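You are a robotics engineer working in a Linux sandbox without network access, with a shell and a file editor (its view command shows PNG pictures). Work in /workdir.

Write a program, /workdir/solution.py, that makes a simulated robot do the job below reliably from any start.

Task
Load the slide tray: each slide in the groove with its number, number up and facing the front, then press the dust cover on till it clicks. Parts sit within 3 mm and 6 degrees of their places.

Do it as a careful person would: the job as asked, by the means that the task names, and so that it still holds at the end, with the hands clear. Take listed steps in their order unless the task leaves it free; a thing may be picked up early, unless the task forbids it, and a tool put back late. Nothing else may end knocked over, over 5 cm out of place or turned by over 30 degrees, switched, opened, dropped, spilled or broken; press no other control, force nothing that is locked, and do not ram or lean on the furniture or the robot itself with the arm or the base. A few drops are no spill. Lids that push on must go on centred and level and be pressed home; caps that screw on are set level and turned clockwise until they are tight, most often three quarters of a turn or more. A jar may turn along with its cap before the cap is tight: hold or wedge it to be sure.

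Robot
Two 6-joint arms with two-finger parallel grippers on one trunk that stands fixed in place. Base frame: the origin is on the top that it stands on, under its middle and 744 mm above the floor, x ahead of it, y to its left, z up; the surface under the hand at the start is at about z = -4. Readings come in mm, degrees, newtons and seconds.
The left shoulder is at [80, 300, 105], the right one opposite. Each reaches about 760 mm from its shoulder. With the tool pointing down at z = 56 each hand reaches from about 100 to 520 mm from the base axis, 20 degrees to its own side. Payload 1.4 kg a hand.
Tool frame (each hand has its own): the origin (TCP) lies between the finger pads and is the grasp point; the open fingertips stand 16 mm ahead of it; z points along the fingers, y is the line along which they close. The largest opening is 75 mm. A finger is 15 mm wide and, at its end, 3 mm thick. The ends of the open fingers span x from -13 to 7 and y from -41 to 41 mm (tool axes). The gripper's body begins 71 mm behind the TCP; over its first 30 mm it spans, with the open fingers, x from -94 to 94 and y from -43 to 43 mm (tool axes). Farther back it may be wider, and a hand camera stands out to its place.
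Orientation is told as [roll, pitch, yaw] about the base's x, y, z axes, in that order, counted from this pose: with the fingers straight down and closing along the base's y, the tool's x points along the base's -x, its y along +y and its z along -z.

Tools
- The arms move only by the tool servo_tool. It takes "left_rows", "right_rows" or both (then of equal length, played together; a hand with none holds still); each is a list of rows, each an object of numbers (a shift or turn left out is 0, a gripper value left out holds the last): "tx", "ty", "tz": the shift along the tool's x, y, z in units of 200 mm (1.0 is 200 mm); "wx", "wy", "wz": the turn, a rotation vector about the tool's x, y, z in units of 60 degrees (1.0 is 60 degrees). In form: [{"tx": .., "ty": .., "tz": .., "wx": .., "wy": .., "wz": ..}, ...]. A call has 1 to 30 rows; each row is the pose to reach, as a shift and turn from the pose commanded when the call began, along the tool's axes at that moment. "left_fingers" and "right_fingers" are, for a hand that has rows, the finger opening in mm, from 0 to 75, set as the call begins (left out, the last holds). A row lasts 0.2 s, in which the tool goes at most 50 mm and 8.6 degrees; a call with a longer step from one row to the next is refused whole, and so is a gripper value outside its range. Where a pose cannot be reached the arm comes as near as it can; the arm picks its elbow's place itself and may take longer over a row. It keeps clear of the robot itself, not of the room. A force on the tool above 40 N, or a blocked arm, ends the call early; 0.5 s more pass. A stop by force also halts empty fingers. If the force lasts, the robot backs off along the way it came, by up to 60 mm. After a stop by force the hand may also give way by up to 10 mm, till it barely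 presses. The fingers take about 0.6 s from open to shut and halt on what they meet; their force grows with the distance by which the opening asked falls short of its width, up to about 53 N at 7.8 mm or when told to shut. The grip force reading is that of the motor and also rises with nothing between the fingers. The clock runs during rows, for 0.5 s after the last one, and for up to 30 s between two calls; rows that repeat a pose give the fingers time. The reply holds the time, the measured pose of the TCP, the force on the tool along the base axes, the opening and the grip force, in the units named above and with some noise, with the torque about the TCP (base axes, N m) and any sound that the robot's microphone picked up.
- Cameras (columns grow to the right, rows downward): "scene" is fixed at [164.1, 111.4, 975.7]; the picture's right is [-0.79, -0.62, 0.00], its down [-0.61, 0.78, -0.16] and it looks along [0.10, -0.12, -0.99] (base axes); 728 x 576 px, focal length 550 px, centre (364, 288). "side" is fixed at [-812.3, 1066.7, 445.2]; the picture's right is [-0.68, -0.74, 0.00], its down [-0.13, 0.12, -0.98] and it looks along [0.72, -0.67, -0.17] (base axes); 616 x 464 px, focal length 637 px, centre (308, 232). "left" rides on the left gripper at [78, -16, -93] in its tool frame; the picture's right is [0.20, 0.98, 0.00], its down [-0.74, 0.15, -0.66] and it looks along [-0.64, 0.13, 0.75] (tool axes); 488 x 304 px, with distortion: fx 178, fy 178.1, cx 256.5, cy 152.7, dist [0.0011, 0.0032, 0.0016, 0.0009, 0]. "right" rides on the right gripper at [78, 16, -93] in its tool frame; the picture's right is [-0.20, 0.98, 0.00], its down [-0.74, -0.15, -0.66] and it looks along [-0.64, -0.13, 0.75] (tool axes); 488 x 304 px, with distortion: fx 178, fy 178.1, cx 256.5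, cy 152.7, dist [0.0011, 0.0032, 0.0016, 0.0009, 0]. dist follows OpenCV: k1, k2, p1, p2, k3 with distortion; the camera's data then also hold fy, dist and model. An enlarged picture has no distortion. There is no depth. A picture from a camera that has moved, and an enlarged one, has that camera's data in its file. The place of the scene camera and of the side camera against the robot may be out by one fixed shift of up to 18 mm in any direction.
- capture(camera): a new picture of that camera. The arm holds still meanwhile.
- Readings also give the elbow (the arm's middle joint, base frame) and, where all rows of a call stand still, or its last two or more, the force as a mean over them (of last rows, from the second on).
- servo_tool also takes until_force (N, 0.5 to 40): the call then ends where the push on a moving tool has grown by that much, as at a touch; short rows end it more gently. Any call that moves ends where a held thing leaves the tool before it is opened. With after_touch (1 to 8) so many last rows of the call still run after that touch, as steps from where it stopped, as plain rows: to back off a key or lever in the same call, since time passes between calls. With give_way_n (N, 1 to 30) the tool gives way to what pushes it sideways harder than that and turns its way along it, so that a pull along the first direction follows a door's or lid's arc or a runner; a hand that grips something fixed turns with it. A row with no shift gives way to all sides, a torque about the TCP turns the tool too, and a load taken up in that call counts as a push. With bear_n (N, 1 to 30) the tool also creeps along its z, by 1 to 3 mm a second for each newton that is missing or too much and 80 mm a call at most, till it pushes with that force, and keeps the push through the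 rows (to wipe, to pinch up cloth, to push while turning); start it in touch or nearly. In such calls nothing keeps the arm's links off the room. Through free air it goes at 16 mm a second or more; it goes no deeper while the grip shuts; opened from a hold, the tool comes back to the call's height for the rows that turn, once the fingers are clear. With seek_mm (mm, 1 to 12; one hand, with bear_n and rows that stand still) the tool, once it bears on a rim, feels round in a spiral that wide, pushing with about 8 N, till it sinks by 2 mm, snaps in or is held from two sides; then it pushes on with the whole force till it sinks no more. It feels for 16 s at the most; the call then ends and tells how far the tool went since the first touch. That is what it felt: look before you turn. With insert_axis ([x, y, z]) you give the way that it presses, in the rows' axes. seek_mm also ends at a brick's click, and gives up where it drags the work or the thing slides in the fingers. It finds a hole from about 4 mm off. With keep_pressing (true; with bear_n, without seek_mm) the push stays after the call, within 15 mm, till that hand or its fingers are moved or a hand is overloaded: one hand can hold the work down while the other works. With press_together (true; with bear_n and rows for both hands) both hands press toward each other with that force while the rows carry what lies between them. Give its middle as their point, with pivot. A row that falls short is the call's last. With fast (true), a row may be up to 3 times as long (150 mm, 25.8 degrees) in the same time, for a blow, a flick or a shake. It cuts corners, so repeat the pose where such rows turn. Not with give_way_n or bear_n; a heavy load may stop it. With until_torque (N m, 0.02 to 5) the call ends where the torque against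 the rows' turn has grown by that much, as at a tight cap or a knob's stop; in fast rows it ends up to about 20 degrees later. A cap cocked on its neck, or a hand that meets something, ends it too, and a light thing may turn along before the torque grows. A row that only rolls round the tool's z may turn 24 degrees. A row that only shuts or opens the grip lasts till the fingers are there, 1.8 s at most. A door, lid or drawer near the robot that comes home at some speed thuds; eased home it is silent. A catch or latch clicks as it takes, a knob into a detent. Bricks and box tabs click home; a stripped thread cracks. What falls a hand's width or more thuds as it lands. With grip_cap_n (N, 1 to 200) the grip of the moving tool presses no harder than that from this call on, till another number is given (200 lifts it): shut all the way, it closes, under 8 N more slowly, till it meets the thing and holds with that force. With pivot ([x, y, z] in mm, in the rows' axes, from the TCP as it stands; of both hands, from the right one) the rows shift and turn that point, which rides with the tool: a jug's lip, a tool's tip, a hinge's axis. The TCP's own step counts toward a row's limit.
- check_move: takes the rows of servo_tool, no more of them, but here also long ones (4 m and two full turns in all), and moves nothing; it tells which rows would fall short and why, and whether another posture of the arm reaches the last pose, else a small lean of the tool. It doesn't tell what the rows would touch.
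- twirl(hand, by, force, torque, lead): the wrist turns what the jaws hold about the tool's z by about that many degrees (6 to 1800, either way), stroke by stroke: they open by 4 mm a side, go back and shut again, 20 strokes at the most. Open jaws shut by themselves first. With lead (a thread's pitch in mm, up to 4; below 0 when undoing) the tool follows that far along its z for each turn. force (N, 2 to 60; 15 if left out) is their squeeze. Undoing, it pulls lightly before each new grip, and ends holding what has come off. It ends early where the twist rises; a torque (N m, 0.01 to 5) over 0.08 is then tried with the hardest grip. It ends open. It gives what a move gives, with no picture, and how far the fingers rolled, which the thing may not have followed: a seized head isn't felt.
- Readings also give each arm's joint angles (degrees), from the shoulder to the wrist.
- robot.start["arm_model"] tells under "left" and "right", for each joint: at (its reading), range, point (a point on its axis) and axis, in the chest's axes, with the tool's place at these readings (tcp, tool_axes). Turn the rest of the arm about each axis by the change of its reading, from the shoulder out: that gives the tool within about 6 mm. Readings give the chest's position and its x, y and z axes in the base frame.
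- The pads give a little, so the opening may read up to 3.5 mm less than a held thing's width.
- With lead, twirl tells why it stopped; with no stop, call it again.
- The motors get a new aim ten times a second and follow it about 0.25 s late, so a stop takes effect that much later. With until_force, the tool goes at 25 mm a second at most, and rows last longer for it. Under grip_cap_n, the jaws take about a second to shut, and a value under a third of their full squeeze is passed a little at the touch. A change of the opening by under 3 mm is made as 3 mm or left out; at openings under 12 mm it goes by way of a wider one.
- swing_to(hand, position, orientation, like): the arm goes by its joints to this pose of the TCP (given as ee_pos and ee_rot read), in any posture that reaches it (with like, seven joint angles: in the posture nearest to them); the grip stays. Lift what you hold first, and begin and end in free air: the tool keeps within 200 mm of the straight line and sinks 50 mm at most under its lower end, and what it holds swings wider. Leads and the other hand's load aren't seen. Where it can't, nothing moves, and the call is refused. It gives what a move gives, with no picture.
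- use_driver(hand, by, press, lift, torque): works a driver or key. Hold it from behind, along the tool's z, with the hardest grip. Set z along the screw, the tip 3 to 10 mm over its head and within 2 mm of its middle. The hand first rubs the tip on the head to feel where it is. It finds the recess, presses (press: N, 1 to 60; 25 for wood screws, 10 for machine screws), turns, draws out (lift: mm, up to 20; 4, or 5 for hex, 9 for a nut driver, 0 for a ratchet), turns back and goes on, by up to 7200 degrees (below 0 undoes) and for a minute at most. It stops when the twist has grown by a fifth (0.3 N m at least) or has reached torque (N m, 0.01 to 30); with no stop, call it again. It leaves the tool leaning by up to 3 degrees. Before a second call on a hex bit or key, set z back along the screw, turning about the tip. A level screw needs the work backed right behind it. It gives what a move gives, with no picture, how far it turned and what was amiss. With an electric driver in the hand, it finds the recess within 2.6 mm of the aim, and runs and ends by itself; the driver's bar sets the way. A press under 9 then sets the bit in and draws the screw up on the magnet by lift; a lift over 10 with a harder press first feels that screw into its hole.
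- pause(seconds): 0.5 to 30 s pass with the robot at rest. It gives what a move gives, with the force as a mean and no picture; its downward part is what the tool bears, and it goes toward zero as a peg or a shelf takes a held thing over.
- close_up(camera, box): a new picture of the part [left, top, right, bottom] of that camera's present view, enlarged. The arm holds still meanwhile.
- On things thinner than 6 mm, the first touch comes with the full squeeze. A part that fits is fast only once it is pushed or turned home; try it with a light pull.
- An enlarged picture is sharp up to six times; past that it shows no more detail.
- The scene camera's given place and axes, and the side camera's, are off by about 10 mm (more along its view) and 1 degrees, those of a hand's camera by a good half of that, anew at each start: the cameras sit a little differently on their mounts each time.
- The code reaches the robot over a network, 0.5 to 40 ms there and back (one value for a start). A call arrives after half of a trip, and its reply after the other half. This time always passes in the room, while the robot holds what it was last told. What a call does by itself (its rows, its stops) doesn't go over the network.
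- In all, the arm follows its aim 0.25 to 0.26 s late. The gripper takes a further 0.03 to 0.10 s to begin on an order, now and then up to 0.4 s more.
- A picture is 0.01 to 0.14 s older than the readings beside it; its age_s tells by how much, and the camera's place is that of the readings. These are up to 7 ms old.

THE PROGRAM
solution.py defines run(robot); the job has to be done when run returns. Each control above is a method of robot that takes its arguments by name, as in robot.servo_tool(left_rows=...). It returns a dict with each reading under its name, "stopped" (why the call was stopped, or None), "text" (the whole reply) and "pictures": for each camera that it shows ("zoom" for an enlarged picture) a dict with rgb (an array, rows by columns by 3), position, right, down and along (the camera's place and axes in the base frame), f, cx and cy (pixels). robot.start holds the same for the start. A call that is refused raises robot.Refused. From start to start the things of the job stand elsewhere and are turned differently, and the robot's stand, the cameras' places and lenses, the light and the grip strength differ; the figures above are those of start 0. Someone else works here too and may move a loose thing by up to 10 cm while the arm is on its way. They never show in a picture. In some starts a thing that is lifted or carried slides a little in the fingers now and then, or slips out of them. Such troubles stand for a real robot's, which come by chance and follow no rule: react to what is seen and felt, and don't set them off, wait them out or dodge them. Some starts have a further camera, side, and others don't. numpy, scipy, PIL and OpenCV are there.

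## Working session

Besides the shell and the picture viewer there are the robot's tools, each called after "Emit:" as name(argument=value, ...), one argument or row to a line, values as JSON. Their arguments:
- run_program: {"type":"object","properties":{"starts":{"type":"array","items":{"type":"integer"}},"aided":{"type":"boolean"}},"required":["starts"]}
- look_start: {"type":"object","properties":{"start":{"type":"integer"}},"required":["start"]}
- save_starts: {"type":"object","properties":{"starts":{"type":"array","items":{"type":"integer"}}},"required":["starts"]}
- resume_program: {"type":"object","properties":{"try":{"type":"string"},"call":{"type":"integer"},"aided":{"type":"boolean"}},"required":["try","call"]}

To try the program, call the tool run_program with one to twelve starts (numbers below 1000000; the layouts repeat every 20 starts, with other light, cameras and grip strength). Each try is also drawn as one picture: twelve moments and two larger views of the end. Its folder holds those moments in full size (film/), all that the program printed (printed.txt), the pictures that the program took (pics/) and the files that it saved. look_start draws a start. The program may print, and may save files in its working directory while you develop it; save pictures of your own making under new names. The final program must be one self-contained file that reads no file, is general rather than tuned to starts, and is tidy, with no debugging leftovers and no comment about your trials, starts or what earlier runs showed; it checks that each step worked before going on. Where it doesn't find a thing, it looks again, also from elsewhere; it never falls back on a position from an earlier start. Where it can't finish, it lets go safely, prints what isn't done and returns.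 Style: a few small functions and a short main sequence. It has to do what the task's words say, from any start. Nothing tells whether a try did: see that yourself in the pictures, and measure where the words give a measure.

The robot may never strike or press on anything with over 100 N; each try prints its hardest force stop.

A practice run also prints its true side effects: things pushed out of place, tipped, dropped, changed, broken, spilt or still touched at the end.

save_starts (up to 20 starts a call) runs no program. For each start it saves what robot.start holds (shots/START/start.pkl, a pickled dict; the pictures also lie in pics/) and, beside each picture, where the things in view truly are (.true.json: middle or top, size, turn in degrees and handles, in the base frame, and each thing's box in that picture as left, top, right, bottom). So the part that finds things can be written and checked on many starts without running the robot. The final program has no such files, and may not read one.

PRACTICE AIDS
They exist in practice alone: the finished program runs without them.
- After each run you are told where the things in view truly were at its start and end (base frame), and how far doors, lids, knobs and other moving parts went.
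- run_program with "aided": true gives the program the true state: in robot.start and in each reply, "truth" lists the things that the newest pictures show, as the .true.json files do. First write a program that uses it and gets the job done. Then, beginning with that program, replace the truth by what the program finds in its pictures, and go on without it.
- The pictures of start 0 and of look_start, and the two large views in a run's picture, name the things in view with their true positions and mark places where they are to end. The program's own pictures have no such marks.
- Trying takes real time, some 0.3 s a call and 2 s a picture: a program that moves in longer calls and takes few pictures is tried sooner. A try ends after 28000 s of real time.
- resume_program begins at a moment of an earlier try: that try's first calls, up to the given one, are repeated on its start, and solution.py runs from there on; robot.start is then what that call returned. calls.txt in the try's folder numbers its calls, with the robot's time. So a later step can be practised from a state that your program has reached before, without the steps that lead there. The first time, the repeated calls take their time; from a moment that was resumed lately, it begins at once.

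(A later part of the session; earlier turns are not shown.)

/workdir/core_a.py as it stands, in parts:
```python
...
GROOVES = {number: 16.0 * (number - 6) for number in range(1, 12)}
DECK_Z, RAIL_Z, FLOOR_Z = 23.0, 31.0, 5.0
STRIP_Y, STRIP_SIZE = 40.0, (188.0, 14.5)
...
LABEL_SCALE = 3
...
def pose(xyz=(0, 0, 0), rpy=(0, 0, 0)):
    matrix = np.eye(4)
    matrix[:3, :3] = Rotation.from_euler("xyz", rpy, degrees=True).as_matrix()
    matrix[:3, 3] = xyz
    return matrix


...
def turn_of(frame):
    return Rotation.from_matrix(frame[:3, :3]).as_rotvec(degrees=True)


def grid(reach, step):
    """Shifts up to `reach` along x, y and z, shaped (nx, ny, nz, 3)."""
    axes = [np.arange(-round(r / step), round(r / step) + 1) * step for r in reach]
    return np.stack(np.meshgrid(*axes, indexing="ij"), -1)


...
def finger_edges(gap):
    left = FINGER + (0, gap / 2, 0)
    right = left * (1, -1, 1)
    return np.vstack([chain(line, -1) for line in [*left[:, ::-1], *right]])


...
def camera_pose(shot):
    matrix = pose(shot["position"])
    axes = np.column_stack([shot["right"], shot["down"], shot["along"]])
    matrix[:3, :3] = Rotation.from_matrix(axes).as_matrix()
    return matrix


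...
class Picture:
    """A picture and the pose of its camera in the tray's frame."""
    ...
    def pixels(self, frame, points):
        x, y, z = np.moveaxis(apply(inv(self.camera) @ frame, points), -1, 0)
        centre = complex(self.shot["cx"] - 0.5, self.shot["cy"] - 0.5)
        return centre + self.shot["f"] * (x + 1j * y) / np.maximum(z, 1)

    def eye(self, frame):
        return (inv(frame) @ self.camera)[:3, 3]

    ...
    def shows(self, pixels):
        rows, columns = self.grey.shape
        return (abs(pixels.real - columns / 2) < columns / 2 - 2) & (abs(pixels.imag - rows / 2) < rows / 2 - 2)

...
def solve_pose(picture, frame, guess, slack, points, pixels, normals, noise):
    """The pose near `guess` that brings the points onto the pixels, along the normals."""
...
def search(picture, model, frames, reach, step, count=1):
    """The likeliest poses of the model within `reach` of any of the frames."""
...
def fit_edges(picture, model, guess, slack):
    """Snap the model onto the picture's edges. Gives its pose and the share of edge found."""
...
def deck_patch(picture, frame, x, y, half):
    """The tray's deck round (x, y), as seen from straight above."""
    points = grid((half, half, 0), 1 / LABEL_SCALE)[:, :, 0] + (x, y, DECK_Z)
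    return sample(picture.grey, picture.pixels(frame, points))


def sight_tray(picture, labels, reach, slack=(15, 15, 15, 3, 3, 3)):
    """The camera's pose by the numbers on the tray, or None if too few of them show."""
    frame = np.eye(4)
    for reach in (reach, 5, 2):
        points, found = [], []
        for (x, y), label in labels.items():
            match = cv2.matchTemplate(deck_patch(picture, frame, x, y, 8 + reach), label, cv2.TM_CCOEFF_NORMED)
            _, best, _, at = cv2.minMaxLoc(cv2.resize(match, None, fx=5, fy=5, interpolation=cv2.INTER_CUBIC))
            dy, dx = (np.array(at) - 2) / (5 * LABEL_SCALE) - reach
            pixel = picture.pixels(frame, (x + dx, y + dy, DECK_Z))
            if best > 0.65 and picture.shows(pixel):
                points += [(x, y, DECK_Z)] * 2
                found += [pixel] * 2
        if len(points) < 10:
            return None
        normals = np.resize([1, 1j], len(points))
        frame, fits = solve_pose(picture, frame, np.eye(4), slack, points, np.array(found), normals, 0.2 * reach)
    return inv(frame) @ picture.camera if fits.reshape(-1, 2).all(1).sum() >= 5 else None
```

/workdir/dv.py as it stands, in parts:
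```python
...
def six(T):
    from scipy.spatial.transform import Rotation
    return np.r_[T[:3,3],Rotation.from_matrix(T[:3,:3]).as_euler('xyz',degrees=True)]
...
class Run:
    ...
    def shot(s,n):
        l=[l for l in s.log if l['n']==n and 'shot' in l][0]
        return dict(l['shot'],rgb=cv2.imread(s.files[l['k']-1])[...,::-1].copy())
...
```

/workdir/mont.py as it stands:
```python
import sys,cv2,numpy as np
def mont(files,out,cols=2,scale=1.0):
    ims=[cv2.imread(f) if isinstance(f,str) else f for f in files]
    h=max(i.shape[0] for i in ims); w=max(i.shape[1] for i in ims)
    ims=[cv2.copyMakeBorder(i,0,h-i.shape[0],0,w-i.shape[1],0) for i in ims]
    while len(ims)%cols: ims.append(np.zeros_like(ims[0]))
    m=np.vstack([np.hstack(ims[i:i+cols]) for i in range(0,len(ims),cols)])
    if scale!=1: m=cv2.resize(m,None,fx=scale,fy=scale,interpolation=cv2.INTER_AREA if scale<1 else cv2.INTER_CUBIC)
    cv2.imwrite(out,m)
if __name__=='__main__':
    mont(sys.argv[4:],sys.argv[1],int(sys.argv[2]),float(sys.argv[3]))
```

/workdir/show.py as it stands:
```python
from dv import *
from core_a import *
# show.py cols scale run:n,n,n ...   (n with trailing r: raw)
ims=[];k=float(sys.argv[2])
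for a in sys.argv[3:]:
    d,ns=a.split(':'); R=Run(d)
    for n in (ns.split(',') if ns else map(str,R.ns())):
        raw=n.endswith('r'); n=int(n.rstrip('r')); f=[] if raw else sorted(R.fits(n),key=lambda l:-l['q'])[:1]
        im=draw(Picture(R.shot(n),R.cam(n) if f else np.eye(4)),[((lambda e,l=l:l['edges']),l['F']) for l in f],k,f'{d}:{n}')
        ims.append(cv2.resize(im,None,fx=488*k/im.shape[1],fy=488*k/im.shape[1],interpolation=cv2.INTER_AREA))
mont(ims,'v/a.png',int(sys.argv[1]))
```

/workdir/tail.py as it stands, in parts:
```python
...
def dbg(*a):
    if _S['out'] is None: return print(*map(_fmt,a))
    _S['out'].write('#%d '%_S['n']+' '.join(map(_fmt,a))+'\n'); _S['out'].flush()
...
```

Emit:
run_program(
  starts=[5,9,13],
)

```text
start 5: the program ran to its end; ended at 141 s after 76 calls; force stops 0; side effects: none; picture: runs/009_start5/film.png
truly, at the start (base frame, mm): red slide middle [411.0, 274.0, 31.0], turned -84.0 degrees; yellow slide middle [281.0, -81.0, 31.0], turned -84.0 degrees; blue slide middle [336.0, 266.0, 31.0], turned -84.0 degrees; white slide middle [372.0, -233.0, 31.0], turned -84.0 degrees; green slide middle [297.0, -240.0, 31.0], turned -84.0 degrees; orange slide middle [344.0, 187.0, 31.0], turned -84.0 degrees; purple slide middle [355.0, -73.0, 31.0], turned -84.0 degrees; grey slide middle [419.0, 194.0, 31.0], turned -84.0 degrees; pink slide middle [364.0, -153.0, 31.0], turned -84.0 degrees; teal slide middle [328.0, 346.0, 31.0], turned -84.0 degrees; brown slide middle [289.0, -161.0, 31.0], turned -84.0 degrees; dust cover middle [443.0, -145.0, 34.0], turned 6.0 degrees; slide tray middle [322.0, 54.0, 22.0], turned -84.0 degrees; slide tray board middle [322.0, 54.0, 9.0], turned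 -84.0 degrees; slide tray leaflet middle [596.0, -9.0, 131.0], turned -86.0 degrees
truly, at the end (base frame, mm): red slide middle [411.0, 274.0, 31.0], turned -84.0 degrees; yellow slide middle [281.0, -81.0, 31.0], turned -84.0 degrees; blue slide middle [336.0, 266.0, 31.0], turned -84.0 degrees; white slide middle [372.0, -233.0, 31.0], turned -84.0 degrees; green slide middle [297.0, -240.0, 31.0], turned -84.0 degrees; orange slide middle [344.0, 187.0, 31.0], turned -84.0 degrees; purple slide middle [355.0, -73.0, 31.0], turned -84.0 degrees; grey slide middle [419.0, 194.0, 31.0], turned -84.0 degrees; pink slide middle [364.0, -153.0, 31.0], turned -84.0 degrees; teal slide middle [328.0, 346.0, 31.0], turned -84.0 degrees; brown slide middle [289.0, -161.0, 31.0], turned -84.0 degrees; dust cover middle [443.0, -145.0, 34.0], turned 6.0 degrees; slide tray middle [322.0, 54.0, 22.0], turned -84.0 degrees; slide tray board middle [322.0, 54.0, 9.0], turned -84.0 degrees

start 9: the program crashed; ended at 74 s after 43 calls; force stops 0; side effects: none; picture: runs/009_start9/film.png
truly, at the start (base frame, mm): red slide middle [478.0, 185.0, 25.0], turned -95.0 degrees; yellow slide middle [283.0, -140.0, 25.0], turned -95.0 degrees; blue slide middle [403.0, 191.0, 25.0], turned -95.0 degrees; white slide middle [344.0, -306.0, 25.0], turned -95.0 degrees; green slide middle [269.0, -299.0, 25.0], turned -95.0 degrees; orange slide middle [396.0, 111.0, 25.0], turned -95.0 degrees; purple slide middle [358.0, -146.0, 25.0], turned -95.0 degrees; grey slide middle [471.0, 105.0, 25.0], turned -95.0 degrees; pink slide middle [351.0, -226.0, 25.0], turned -95.0 degrees; teal slide middle [410.0, 271.0, 25.0], turned -95.0 degrees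; brown slide middle [276.0, -219.0, 25.0], turned -95.0 degrees; dust cover middle [431.0, -233.0, 28.0], turned -5.0 degrees; slide tray middle [350.0, -15.0, 15.0], turned -95.0 degrees; slide tray board middle [350.0, -15.0, 3.0], turned -95.0 degrees; slide tray leaflet middle [623.0, -71.0, 124.0], turned -94.0 degrees
truly, at the end (base frame, mm): red slide middle [478.0, 185.0, 25.0], turned -95.0 degrees; yellow slide middle [283.0, -140.0, 25.0], turned -95.0 degrees; blue slide middle [403.0, 191.0, 25.0], turned -95.0 degrees; white slide middle [344.0, -306.0, 25.0], turned -95.0 degrees; green slide middle [269.0, -299.0, 25.0], turned -95.0 degrees; orange slide middle [396.0, 111.0, 25.0], turned -95.0 degrees; purple slide middle [358.0, -146.0, 25.0], turned -95.0 degrees; grey slide middle [471.0, 105.0, 25.0], turned -95.0 degrees; pink slide middle [351.0, -226.0, 25.0], turned -95.0 degrees; teal slide middle [410.0, 271.0, 25.0], turned -95.0 degrees; brown slide middle [276.0, -219.0, 25.0], turned -95.0 degrees; dust cover middle [431.0, -233.0, 28.0], turned -5.0 degrees; slide tray middle [350.0, -15.0, 15.0], turned -95.0 degrees; slide tray board middle [350.0, -15.0, 3.0], turned -95.0 degrees; slide tray leaflet middle [623.0, -71.0, 124.0], turned -94.0 degrees
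Traceback (most recent call last):
  File "solution.py", line 521, in run
    try: _run(_Spy(robot))
         ~~~~^^^^^^^^^^^^^
  File "solution.py", line 467, in run
    calibrate(hand)
    ~~~~~~~~~^^^^^^
  File "solution.py", line 370, in calibrate
    hand.take_bearings(picture, 35)
    ~~~~~~~~~~~~~~~~~~^^^^^^^^^^^^^
  File "solution.py", line 347, in take_bearings
    raise Trouble("the tray's numbers don't show")
<run_path>.Trouble: the tray's numbers don't show

start 13: the program ran to its end; ended at 141 s after 76 calls; force stops 0; side effects: none; picture: runs/009_start13/film.png
truly, at the start (base frame, mm): red slide middle [422.0, 110.0, 28.0], turned -91.0 degrees; yellow slide middle [252.0, -228.0, 28.0], turned -91.0 degrees; blue slide middle [347.0, 111.0, 28.0], turned -91.0 degrees; white slide middle [325.0, -389.0, 28.0], turned -91.0 degrees; green slide middle [250.0, -388.0, 28.0], turned -91.0 degrees; orange slide middle [346.0, 31.0, 28.0], turned -91.0 degrees; purple slide middle [327.0, -229.0, 28.0], turned -91.0 degrees; grey slide middle [421.0, 30.0, 28.0], turned -91.0 degrees; pink slide middle [326.0, -309.0, 28.0], turned -91.0 degrees; teal slide middle [348.0, 191.0, 28.0], turned -91.0 degrees; brown slide middle [251.0, -308.0, 28.0], turned -91.0 degrees; dust cover middle [406.0, -310.0, 31.0], turned -1.0 degrees; slide tray middle [309.0, -98.0, 18.0], turned -91.0 degrees; slide tray board middle [309.0, -98.0, 6.0], turned -91.0 degrees; slide tray leaflet middle [573.0, -78.0, 127.0], turned -91.0 degrees
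truly, at the end (base frame, mm): red slide middle [422.0, 110.0, 28.0], turned -91.0 degrees; yellow slide middle [252.0, -228.0, 28.0], turned -91.0 degrees; blue slide middle [347.0, 111.0, 28.0], turned -91.0 degrees; white slide middle [325.0, -389.0, 28.0], turned -91.0 degrees; green slide middle [250.0, -388.0, 28.0], turned -91.0 degrees; orange slide middle [346.0, 31.0, 28.0], turned -91.0 degrees; purple slide middle [327.0, -229.0, 28.0], turned -91.0 degrees; grey slide middle [421.0, 30.0, 28.0], turned -91.0 degrees; pink slide middle [326.0, -309.0, 28.0], turned -91.0 degrees; teal slide middle [348.0, 191.0, 28.0], turned -91.0 degrees; brown slide middle [251.0, -308.0, 28.0], turned -91.0 degrees; dust cover middle [406.0, -310.0, 31.0], turned -1.0 degrees; slide tray middle [309.0, -98.0, 18.0], turned -91.0 degrees; slide tray board middle [309.0, -98.0, 6.0], turned -91.0 degrees; slide tray leaflet middle [573.0, -78.0, 127.0], turned -91.0 degrees
```

```bash
cd /workdir; for s in 5 9 13; do echo == $s; grep -v ' mv ' runs/009_start$s/dbg.txt | grep -v bearings; done; grep bearings runs/009_start5/dbg.txt; python3 show.py 3 1.2 '009_start9:5,42,43' '009_start5:5,43' '009_start13:43'
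```

```text
== 5
#2 tray [315.0 65.9 1.1 0.8 1.6 5.7] 1.00
#5 fingers [1.9 -1.2 -1.8 -0.6 0.0 0.4] 1.00
#6 strips [1.7 3.8 8.8 1.5 -0.1 3.6] 0.92
#16 none 100 80 -50 30
#42 fingers [-3.2 3.6 -0.4 0.2 -0.0 0.4] 0.85
#43 strips [5.7 -12.9 3.5 -1.0 1.8 1.2] 0.97
== 9
#2 tray [368.9 -18.4 -2.5 -0.2 0.8 -5.4] 1.00
#5 fingers [10.0 -3.6 -6.3 -0.6 0.0 0.0] 0.99
#6 strips [-16.7 17.3 7.1 3.9 -0.4 -2.3] 0.88
#16 none 100 80 -50 30
#26 none 220 110 -35 80
#42 fingers [-1.9 -3.9 -6.7 0.3 0.0 -0.1] 0.92
#43 strips [57.8 -36.2 -32.6 3.2 1.6 3.9] 0.70
== 13
#2 tray [293.2 -96.9 -23.4 -1.3 1.9 -0.1] 0.88
#5 fingers [4.9 0.1 -14.1 -0.8 0.0 1.4] 0.74
#6 strips [13.2 7.2 -7.7 1.6 0.5 -3.0] 0.82
#26 none 220 110 -35 80
#42 fingers [5.9 -2.4 -3.7 0.1 0.0 0.2] 1.00
#43 strips [16.0 2.6 8.1 0.3 1.0 -1.3] 0.85
#6 bearings [-3.9 4.2 -8.1] [-2.9 -0.1 -2.6]
#8 bearings [-0.5 -0.1 -0.5] [-2.8 -0.1 -2.5]
#10 bearings [-1.3 0.6 -0.5] [-2.6 0.3 -2.4]
#12 bearings [-0.9 0.4 -0.2] [-2.6 0.3 -2.4]
#14 bearings [4.2 -0.9 0.2] [-2.3 -0.2 -1.7]
#18 bearings [-4.3 -0.8 -1.1] [-2.9 1.8 -2.9]
#20 bearings [-1.9 -2.3 0.1] [-1.3 2.6 -3.8]
#22 bearings [0.3 1.1 -4.1] [-1.3 2.7 -4.2]
#24 bearings [-2.8 0.8 3.1] [-1.2 2.8 -4.1]
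#26 bearings [-2.5 1.0 3.7] [0.3 3.1 -4.7]
#28 bearings [2.6 -3.2 -0.5] [0.4 3.0 -4.7]
#30 bearings [3.5 -1.9 -1.5] [-0.1 3.0 -4.3]
#32 bearings [0.4 0.1 -0.8] [-0.6 3.0 -4.3]
#34 bearings [-0.4 0.4 1.1] [-0.2 3.0 -4.0]
#36 bearings [-0.7 4.1 -1.9] [-2.4 2.6 -3.0]
#38 bearings [3.2 1.1 2.1] [-2.7 -0.0 -2.3]
#43 bearings [-8.8 12.0 -5.0] [0.5 -1.9 -1.5]
#45 bearings [-0.9 -0.4 -0.7] [0.3 -2.0 -1.7]
#47 bearings [-0.3 0.0 1.1] [0.2 -1.8 -1.8]
#49 bearings [0.1 0.7 0.5] [0.2 -2.0 -1.7]
#51 bearings [1.0 -0.4 -1.4] [-0.1 -1.9 -1.7]
#53 bearings [0.5 3.3 -0.1] [0.2 -1.7 -1.2]
#55 bearings [-0.7 -2.4 0.7] [1.4 -1.1 -1.8]
#57 bearings [0.4 3.3 0.1] [1.3 -1.0 -1.6]
#59 bearings [0.9 0.8 -2.3] [0.9 -0.8 -1.3]
#61 bearings [-0.7 0.5 -0.9] [0.9 -0.9 -1.4]
#63 bearings [-0.9 3.2 -3.0] [0.7 -0.9 -1.2]
#65 bearings [2.6 -0.3 3.3] [0.8 -0.8 -1.7]
#67 bearings [0.3 -1.6 4.0] [1.4 -0.7 -1.7]
#69 bearings [-0.3 -2.0 -0.1] [1.6 -0.7 -1.9]
#71 bearings [0.9 -0.3 0.7] [1.4 -0.7 -1.8]
#73 bearings [-3.7 -3.5 -1.6] [1.9 -0.3 -2.0]
#75 bearings [-0.5 -1.7 -1.2] [0.2 -1.9 -1.8]
```

View /workdir/v/a.png

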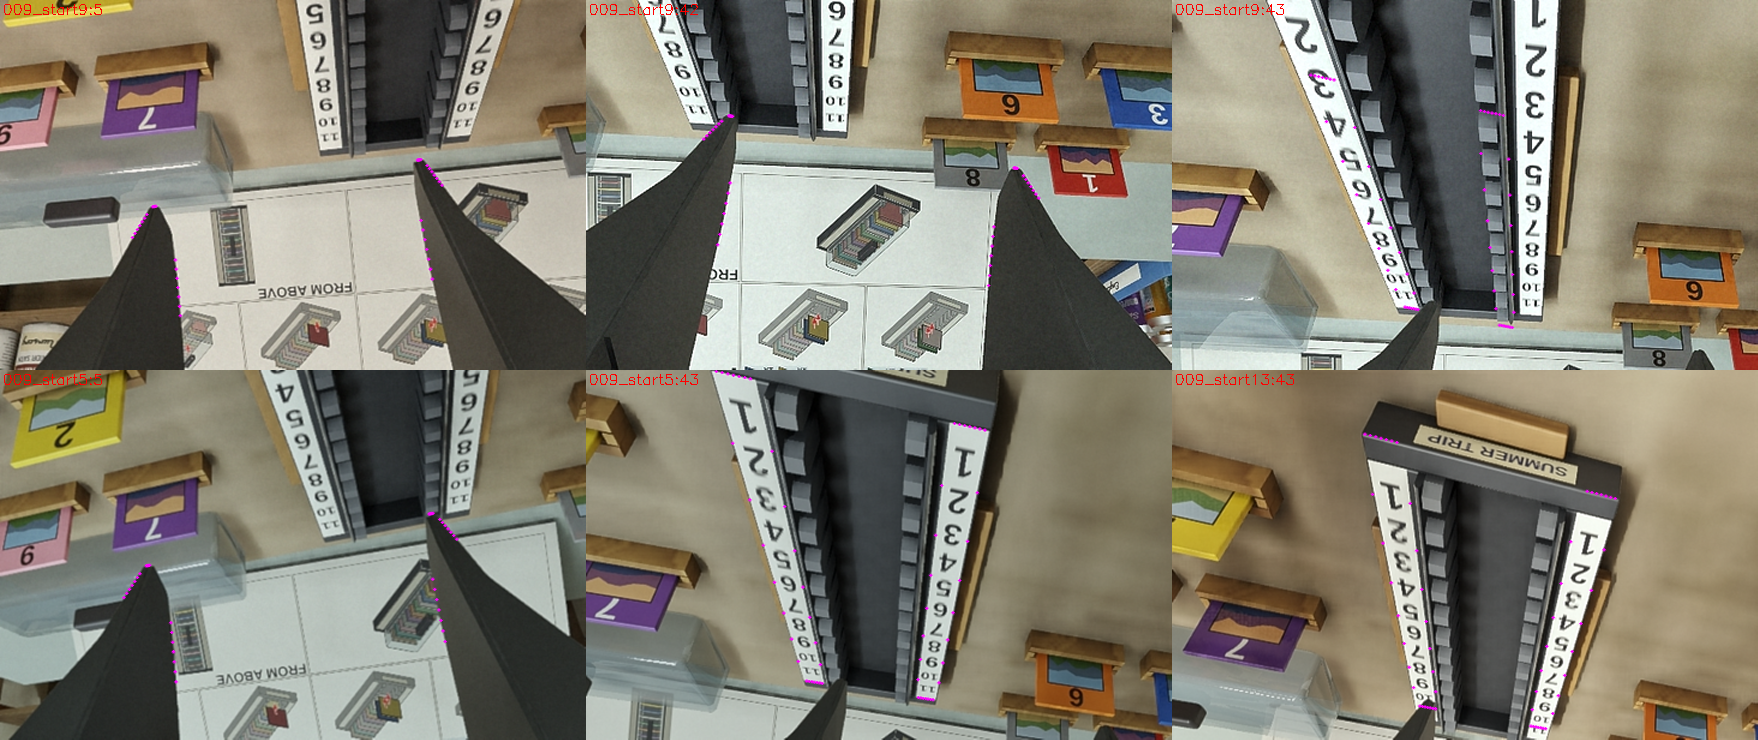

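```bash
cd /workdir && cat > k1.py <<'E'
from dv import *
from core_a import *
def mkfk(m,chest):
    E=pose(m['tcp']); E[:3,:3]=Rotation.from_matrix(np.array(m['tool_axes']).T).as_matrix(); E=E@inv(pose((0,0,16),(0,180,0)))
    J=[(np.array(a)/norm(a),np.array(p),q) for a,p,q in zip(m['axis'],m['point'],m['at']) if any(a)]
    def fk(q):
        T=pose(chest)
        for (a,p,q0),qq in zip(J,q):
            K=np.eye(4); K[:3,:3]=cv2.Rodrigues(a*np.radians(qq-q0))[0]; K[:3,3]=p-K[:3,:3]@p; T=T@K
        return T@E
    return fk
def diff(A,B): return np.r_[A[:3,3]-B[:3,3],turn_of(A@inv(B))]
for s in (5,9,13):
    D=pickle.load(open(f'runs/009_start{s}/cal.pkl','rb'))
    for side in('right','left'):
        O=[o for o in D['out'] if o['side']==side]
        if not O: continue
        fk=mkfk(D['model'][side],D['chest'])
        for o in O:
            q=np.delete(o['q'],2); o['e']=diff(fk(q),o['read']); o['q6']=least_squares(lambda q:diff(fk(q),o['read']),q).x
        def res(x,O): return np.array([diff(pose(x[6:9],x[9:12])@inv(D['tray'])@fk(o['q6']+x[:6])@pose(x[12:15],x[15:18]),o['true']) for o in O])
        sig=np.r_[[2]*6,20,20,20,.2,.2,1,1,1,1,.7,.7,.7]
        def fit(O): return least_squares(lambda x:np.r_[(res(x,O)/[1,1,1,.3,.3,.3]).ravel(),x/sig],np.zeros(18)).x
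        x=fit(O); r=res(x,O)
        print(s,side,'fk err',abs(np.array([o['e'] for o in O])).max(0),'\n  x',x,'\n  rms',r.std(0))
        for nm,sub in (('1',O[:1]),('3',[o for o in O if o['tag'] in[(70,135,-25,0),(200,110,-30,60),(30,135,-30,90)]][:3])):
            rr=res(fit(sub),O); print('  from',nm,np.sqrt((rr**2).mean(0)),abs(rr).max(0))
        if s==5 and side=='right':
            for o,e in zip(O,r): print('   ',o['tag'],e)
E
python3 k1.py
```

```text
5 right fk err [0.8 0.5 0.7 0.1 0.1 0.1] 
  x [-0.  -0.   0.3  1.7  1.4  3.3 -1.2 10.  -6.2 -0.4 -0.3 -0.2 -2.   0.8  1.2 -0.2  0.4 -0.1] 
  rms [0.4 0.6 0.9 0.2 0.1 0.3]
  from 1 [1.2 1.8 1.5 0.9 0.7 0.4] [2.  5.  3.4 1.6 1.4 0.6]
  from 3 [1.  1.6 1.3 0.3 0.2 0.3] [1.9 3.8 2.8 0.6 0.4 0.5]
    (70, 135, -25, 0) [-0.   0.4  0.5  0.   0.1 -0.2]
    (0, 100, -30, 0) [ 0.1 -0.6  0.7 -0.1 -0.  -0.3]
    (-60, 100, -30, 0) [ 0.  -0.8  0.9 -0.1  0.3 -0.3]
    (90, 80, -45, 0) [-0.4  0.1  0.8  0.  -0.2 -0.3]
    (60, 135, -30, 30) [-0.3 -0.2  0.4  0.2  0.  -0. ]
    (40, 135, -30, 60) [ 0.1  0.6 -0.5 -0.2 -0.1 -0. ]
    (120, 85, -45, 60) [-0.3  0.6  0.8 -0.3 -0.2  0.2]
    (200, 110, -30, 60) [ 0.6 -0.3  0.7 -0.1  0.   0.3]
    (220, 110, -35, 80) [ 0.4 -0.5 -1.9  0.5 -0.1  0.3]
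    (150, 110, -30, 90) [-0.4  0.3 -1.1  0.3 -0.1  0.3]
    (30, 135, -30, 90) [-0.8  1.1 -1.1 -0.  -0.1  0.1]
    (0, 100, -30, 90) [-0.5  0.6 -0.6 -0.1  0.2  0.3]
    (0, 80, -25, 90) [ 0.  -0.4 -0.6 -0.1  0.  -0. ]
    (40, 135, -30, 45) [ 0.6 -1.   0.4  0.4  0.1  0. ]
    (70, 135, -25, 0) [ 0.7  0.1  0.8 -0.   0.  -0.4]
5 left fk err [0.4 0.8 0.5 0.2 0.2 0.1] 
  x [ 0.2  0.2  0.3 -0.5  0.9 -0.7 -7.  12.2 -3.1 -0.5 -0.2 -0.1 -3.3 -1.7  1.7  0.5 -0.7 -0.7] 
  rms [0.6 1.2 1.3 0.5 0.2 0.3]
  from 1 [2.  4.8 2.1 1.2 0.3 0.3] [4.2 8.7 4.1 2.3 0.7 0.9]
  from 3 [0.7 1.8 1.4 0.6 0.3 0.3] [1.2 3.2 3.4 1.6 0.5 0.5]Traceback (most recent call last):
  File "/workdir/k1.py", line 14, in <module>
    D=pickle.load(open(f'runs/009_start{s}/cal.pkl','rb'))
                  ~~~~^^^^^^^^^^^^^^^^^^^^^^^^^^^^^^^^^^^
FileNotFoundError: [Errno 2] No such file or directory: 'runs/009_start9/cal.pkl'
```

```bash
cd /workdir && sed -i "s/for s in (5,9,13)/for s in (5,13)/; s/if s==5 and side=='right'/if side=='left'/" k1.py && python3 k1.py | tail -n +6
```

```text
5 left fk err [0.4 0.8 0.5 0.2 0.2 0.1] 
  x [ 0.2  0.2  0.3 -0.5  0.9 -0.7 -7.  12.2 -3.1 -0.5 -0.2 -0.1 -3.3 -1.7  1.7  0.5 -0.7 -0.7] 
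  rms [0.6 1.2 1.3 0.5 0.2 0.3]
  from 1 [2.  4.8 2.1 1.2 0.3 0.3] [4.2 8.7 4.1 2.3 0.7 0.9]
  from 3 [0.7 1.8 1.4 0.6 0.3 0.3] [1.2 3.2 3.4 1.6 0.5 0.5]
    (70, 135, -25, 0) [ 0.5  0.5  1.2 -0.   0.2  0.2]
    (0, 100, -30, 0) [0.6 0.5 0.1 0.  0.1 0.4]
    (-60, 100, -30, 0) [ 0.3 -0.3 -0.4  0.2  0.3  0.3]
    (90, 80, -45, 0) [-0.5 -0.4  0.7 -0.1 -0.   0.5]
    (100, 80, -50, 30) [-0.9 -1.  -0.1  0.5 -0.3  0.3]
    (60, 135, -30, 30) [-0.3  1.5 -0.1 -0.7 -0.2 -0. ]
    (40, 135, -30, 60) [ 0.1  0.2 -0.7 -0.1 -0.1 -0.2]
    (120, 85, -45, 60) [-0.4 -0.4  0.   0.  -0.4 -0.1]
    (200, 110, -30, 60) [ 0.4 -0.   1.3  0.2 -0.3 -0.2]
    (220, 110, -35, 80) [ 1.1 -1.9  2.9  0.6 -0.2 -0.6]
    (150, 110, -30, 90) [-0.3 -2.   0.8  0.5 -0.1 -0.2]
    (30, 135, -30, 90) [-0.5 -1.2 -2.2  0.1  0.1 -0.2]
    (0, 100, -30, 90) [-0.3  0.5 -1.9  0.1  0.4 -0.1]
    (0, 80, -25, 90) [-1.1  0.7 -2.2  0.   0.1 -0.2]
    (40, 135, -30, 45) [ 0.5  2.6 -0.6 -1.4 -0.2 -0. ]
    (70, 135, -25, 0) [ 0.8  0.8  1.3 -0.   0.2  0.3]
13 right fk err [0.2 0.6 0.7 0.1 0.1 0.1] 
  x [  1.1   0.4   0.   -1.2   1.4  -2.5 -15.1   0.8  -4.4   1.2  -0.2   0.1   2.7   0.1  -3.5  -2.8  -1.9   0.4] 
  rms [1.2 1.7 2.3 0.7 0.3 0.3]
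  from 1 [2.6 3.9 3.8 3.2 2.  0.5] [5.  7.3 7.  5.9 3.4 1.1]
  from 3 [2.1 3.1 3.9 0.9 0.4 0.3] [ 4.3  5.7 10.1  2.4  0.8  0.6]
13 left fk err [0.7 0.8 0.4 0.1 0.1 0.1] 
  x [ -1.2   0.6   0.3  -2.   -2.2  -0.4 -26.2   5.6  -0.2   0.9  -1.    0.7  -1.3  -0.    0.5   0.    0.4  -0. ] 
  rms [0.7 0.9 1.6 0.3 0.1 0.3]
  from 1 [3.  3.  5.6 0.5 1.4 0.3] [ 6.7  4.5 13.5  1.5  2.6  0.7]
  from 3 [1.1 1.5 3.  0.3 0.1 0.4] [2.3 4.  6.7 0.9 0.2 1. ]
    (70, 135, -25, 0) [ 0.6 -0.2  0.6  0.1  0.1  0.2]
    (0, 100, -30, 0) [-0.6  0.3  0.6  0.3  0.1  0.2]
    (-60, 100, -30, 0) [-0.4  1.6  0.3  0.4  0.1  0.3]
    (90, 80, -45, 0) [-0.9 -0.9  1.6  0.   0.   0.1]
    (100, 80, -50, 30) [-0.3 -0.3  2.  -0.6  0.1  0.4]
    (60, 135, -30, 30) [ 0.2 -0.6  1.   0.3  0.2  0.1]
    (40, 135, -30, 60) [ 0.5  0.2  0.1 -0.1  0.2  0. ]
    (120, 85, -45, 60) [-0.3 -0.9  1.5  0.1 -0.   0. ]
    (200, 110, -30, 60) [-0.1 -0.7  0.  -0.2  0.1 -0.2]
    (220, 110, -35, 80) [ 1.2  2.5 -4.3 -0.6  0.1 -0.6]
    (150, 110, -30, 90) [-0.1  0.6 -3.2 -0.4 -0.  -0.4]
    (30, 135, -30, 90) [-0.7 -0.6 -0.8 -0.   0.1 -0.3]
    (0, 100, -30, 90) [-0.2 -0.3 -0.2  0.1  0.1 -0.1]
    (0, 80, -25, 90) [-0.8 -0.5 -0.2  0.1  0.1 -0.1]
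    (40, 135, -30, 45) [1.5 0.1 0.6 0.2 0.3 0.2]
    (70, 135, -25, 0) [ 0.4 -0.3  0.2  0.1  0.1  0.1]
```

```bash
cd /workdir && python3 show.py 2 2 '009_start13:5,2' '009_start5:42' '009_start13:28r'
```

```text
(no output)
```

View /workdir/v/a.png

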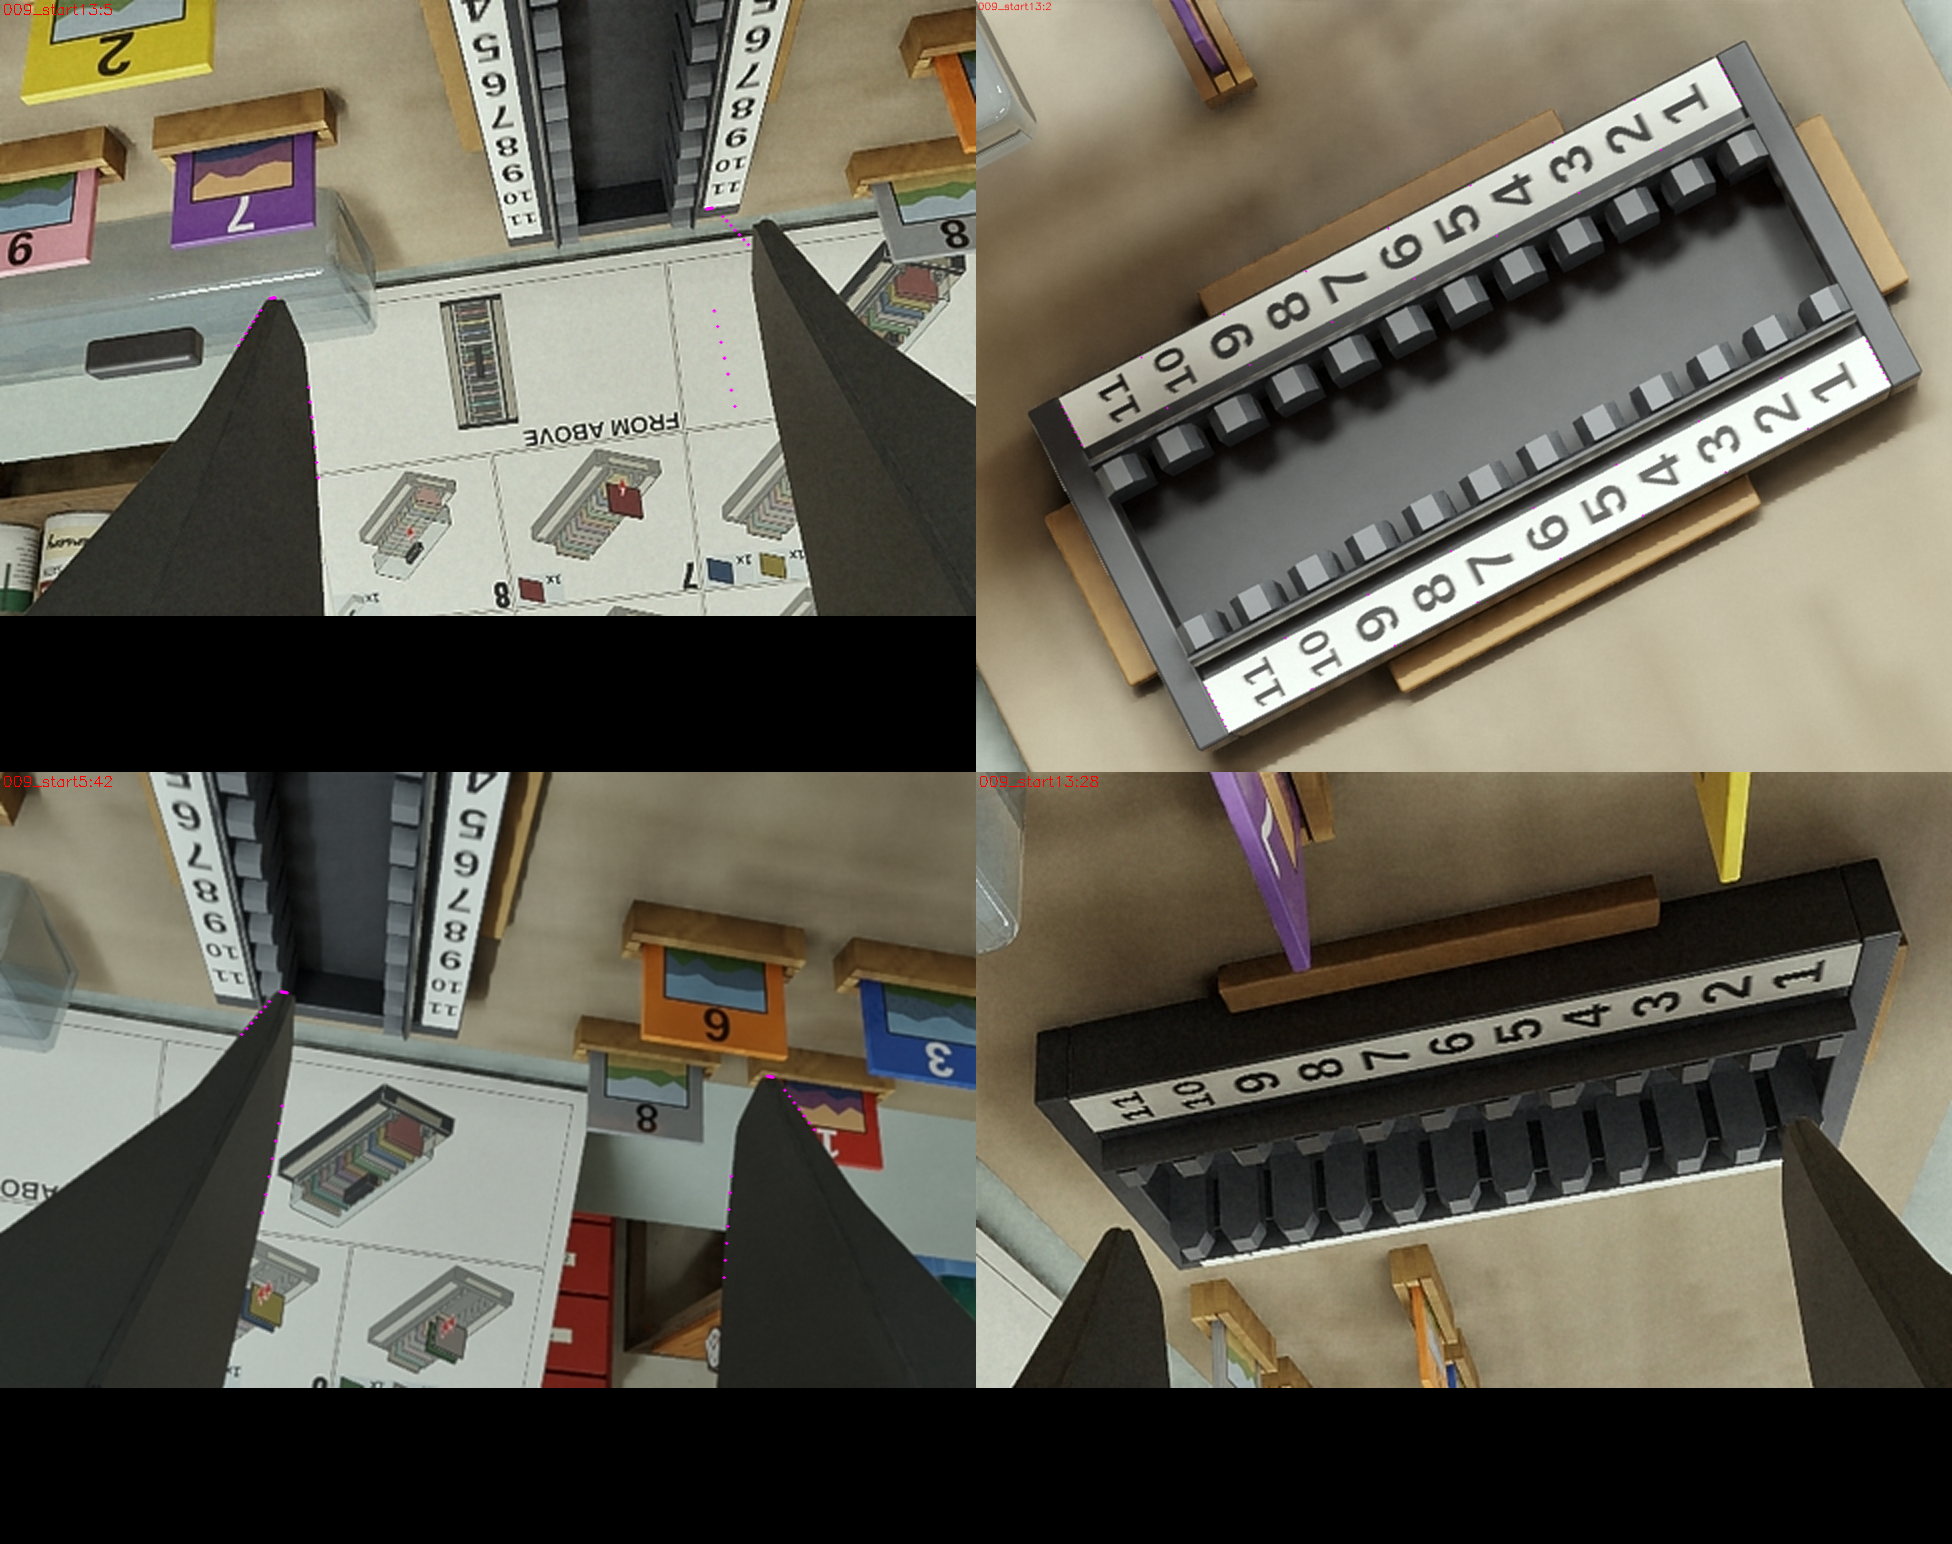

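```bash
cd /workdir && python3 - <<'E'
s=open('core_a.py').read()
i=s.index('def sight_tray')
s=s[:i]+'''def sight_tray(picture, labels, reach, shift=(0, 0, 0)):
    """The camera's pose by the numbers on the tray, and how many of them agree on it."""
    guess = frame = pose(shift)
    for reach in (reach, 6, 2):
        points, found = [], []
        for (x, y), label in labels.items():
            match = cv2.matchTemplate(deck_patch(picture, frame, x, y, 8 + reach), label, cv2.TM_CCOEFF_NORMED)
            _, best, _, at = cv2.minMaxLoc(cv2.resize(match, None, fx=5, fy=5, interpolation=cv2.INTER_CUBIC))
            dy, dx = (np.array(at) - 2) / (5 * LABEL_SCALE) - reach
            pixel = picture.pixels(frame, (x + dx, y + dy, DECK_Z))
            if best > 0.65 and picture.shows(pixel):
                points += [(x, y, DECK_Z)] * 2
                found += [pixel] * 2
        if len(points) < 8:
            return picture.camera, 0
        normals, slack = np.resize([1, 1j], len(points)), (15, 15, 15, 3, 3, 3)
        frame, fits = solve_pose(picture, frame, guess, slack, points, np.array(found), normals, 0.2 * reach)
    picture.dbg = np.array(points)[::2][fits.reshape(-1, 2).all(1)]
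    return inv(frame) @ picture.camera, fits.reshape(-1, 2).all(1).sum()
'''
open('core_a.py','w').write(s)
E
cat > k2.py <<'E'
from dv import *
from core_a import *
for d,ns in (('008*',[5]),('009_start5',[5,42]),('009_start9',[5,42]),('009_start13',[5,42])):
    R=Run(d); f=R.fits(2)[-1]; near=Picture(R.shot(2),f['camera'])
    labels={(x, y): deck_patch(near, f['F'], x, y, 8) for x in GROOVES.values() for y in (STRIP_Y, -STRIP_Y)}
    cam0=lambda n:[l for l in R.log if l['n']==n and 'cam0' in l][0]['cam0']
    for n in ns:
        p=Picture(R.shot(n),cam0(n)); sg=-1 if n==5 else 1
        st=pickle.load(open(f"shots/{R.d.split('start')[1]}/start.pkl",'rb')); side='right' if n==5 else 'left'
        mount=inv(pose(st[side+'_ee_pos'],st[side+'_ee_rot'])@pose((0,0,-16)))@camera_pose(st['pictures'][side])
        tips=p.camera@inv(mount); m=lambda e:finger_edges(75); t=time.time()
        fs=[fit_edges(p,m,g,(10,10,10,.5,.1,.5)) for g in search(p,m,[tips],(20,20,20),2,12)]
        b=max(fs,key=lambda f:f[1]); print(d,n,six(inv(tips)@b[0]),[round(f[1]*100) for f in fs],round(time.time()-t,1))
        p=Picture(R.shot(n+1),cam0(n+1)); t=time.time()
        o=[sight_tray(p,labels,25,s) for s in grid((30,30,0),30).reshape(-1,3)]
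        b=max(o,key=lambda f:f[1]); print('   tray',[int(c) for _,c in o],six(p.camera@inv(b[0])),round(time.time()-t,1))
        row=[]
        for k in range(n+3,n+35,2):
            if k in R.ns() and d!='008*':
                p=Picture(R.shot(k),cam0(k)); c=sight_tray(p,labels,25)[1]; row.append('%d/%d'%((p.dbg[:,1]*sg>0).sum(),(p.dbg[:,1]*sg<0).sum()) if c else '0')
        print('   ',*row)
E
python3 k2.py
```

```text
008* 5 [-8.2 -0.2 -2.1 -0.3  0.  -0.5] [93, 71, 62, 56, 58, 39, 68, 38, 32, 35, 49, 36] 0.3
   tray [0, 19, 19, 0, 19, 19, 0, 5, 5] [-12.6   9.6   1.2   3.2   1.9   1.1] 0.6
   
009_start5 5 [-4.2  3.4  7.8 -0.5 -0.  -0.1] [58, 68, 62, 44, 39, 51, 44, 46, 49, 64, 43, 46] 0.3
   tray [0, 7, 0, 0, 22, 22, 0, 22, 22] [1.3 3.7 9.  1.5 0.1 3.6] 0.6
    11/11 9/8 5/4 11/11 0 10/11 9/0 11/0 11/0 11/0 11/0 11/0 7/0 11/0 9/9 11/11
009_start5 42 [-3.   3.8 -0.7  0.5 -0.   0.7] [85, 43, 50, 46, 43, 49, 58, 58, 61, 60, 56, 46] 0.3
   tray [5, 5, 0, 22, 22, 0, 22, 22, 0] [  5.5 -12.9   3.4  -1.1   1.9   1.1] 0.6
    11/11 9/7 5/4 11/11 11/0 10/11 8/0 11/0 11/0 11/0 11/0 8/0 6/0 9/0 9/11 11/11
009_start9 5 [10.2 -3.8 -6.5 -1.   0.  -0.3] [100, 64, 71, 58, 42, 75, 65, 53, 49, 60, 57, 43] 0.4
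   tray [0, 21, 21, 0, 21, 21, 0, 0, 0] [-16.9  17.3   7.3   4.1  -0.2  -2.2] 0.6
    11/11 10/9 6/5 11/11 0 11/11 10/0 11/0 11/0 0 11/0 11/0 10/0 11/0 9/0 11/11
009_start9 42 [-1.8 -3.6 -6.9  0.5  0.   0.1] [92, 58, 46, 44, 57, 35, 47, 43, 44, 36, 44, 56] 0.4
   tray [20, 20, 0, 20, 20, 0, 0, 0, 0] [-16.5 -20.5   8.1  -5.7   0.5   4.3] 0.6
   
009_start13 5 [-0.7  5.3 -2.1  0.1  0.  -0.8] [72, 100, 72, 68, 46, 71, 54, 67, 46, 33, 60, 67] 0.3
   tray [0, 9, 0, 0, 22, 22, 0, 22, 22] [ 2.1  3.   3.9  2.7  3.6 -2.1] 0.6
    11/11 9/8 6/4 11/11 11/0 11/11 9/0 11/0 11/0 0 11/0 9/0 8/0 11/0 9/9 11/11
009_start13 42 [ 5.8 -2.2 -3.5  0.2  0.   0.3] [100, 56, 51, 39, 44, 46, 39, 42, 50, 40, 40, 38] 0.4
   tray [0, 9, 0, 0, 9, 0, 0, 20, 0] [27.9  2.6  8.7  0.8 -0.9 -1. ] 0.5
    11/11 9/8 5/4 11/11 11/0 10/11 9/0 11/0 11/0 11/0 11/0 11/0 9/0 11/0 9/7 11/11
```

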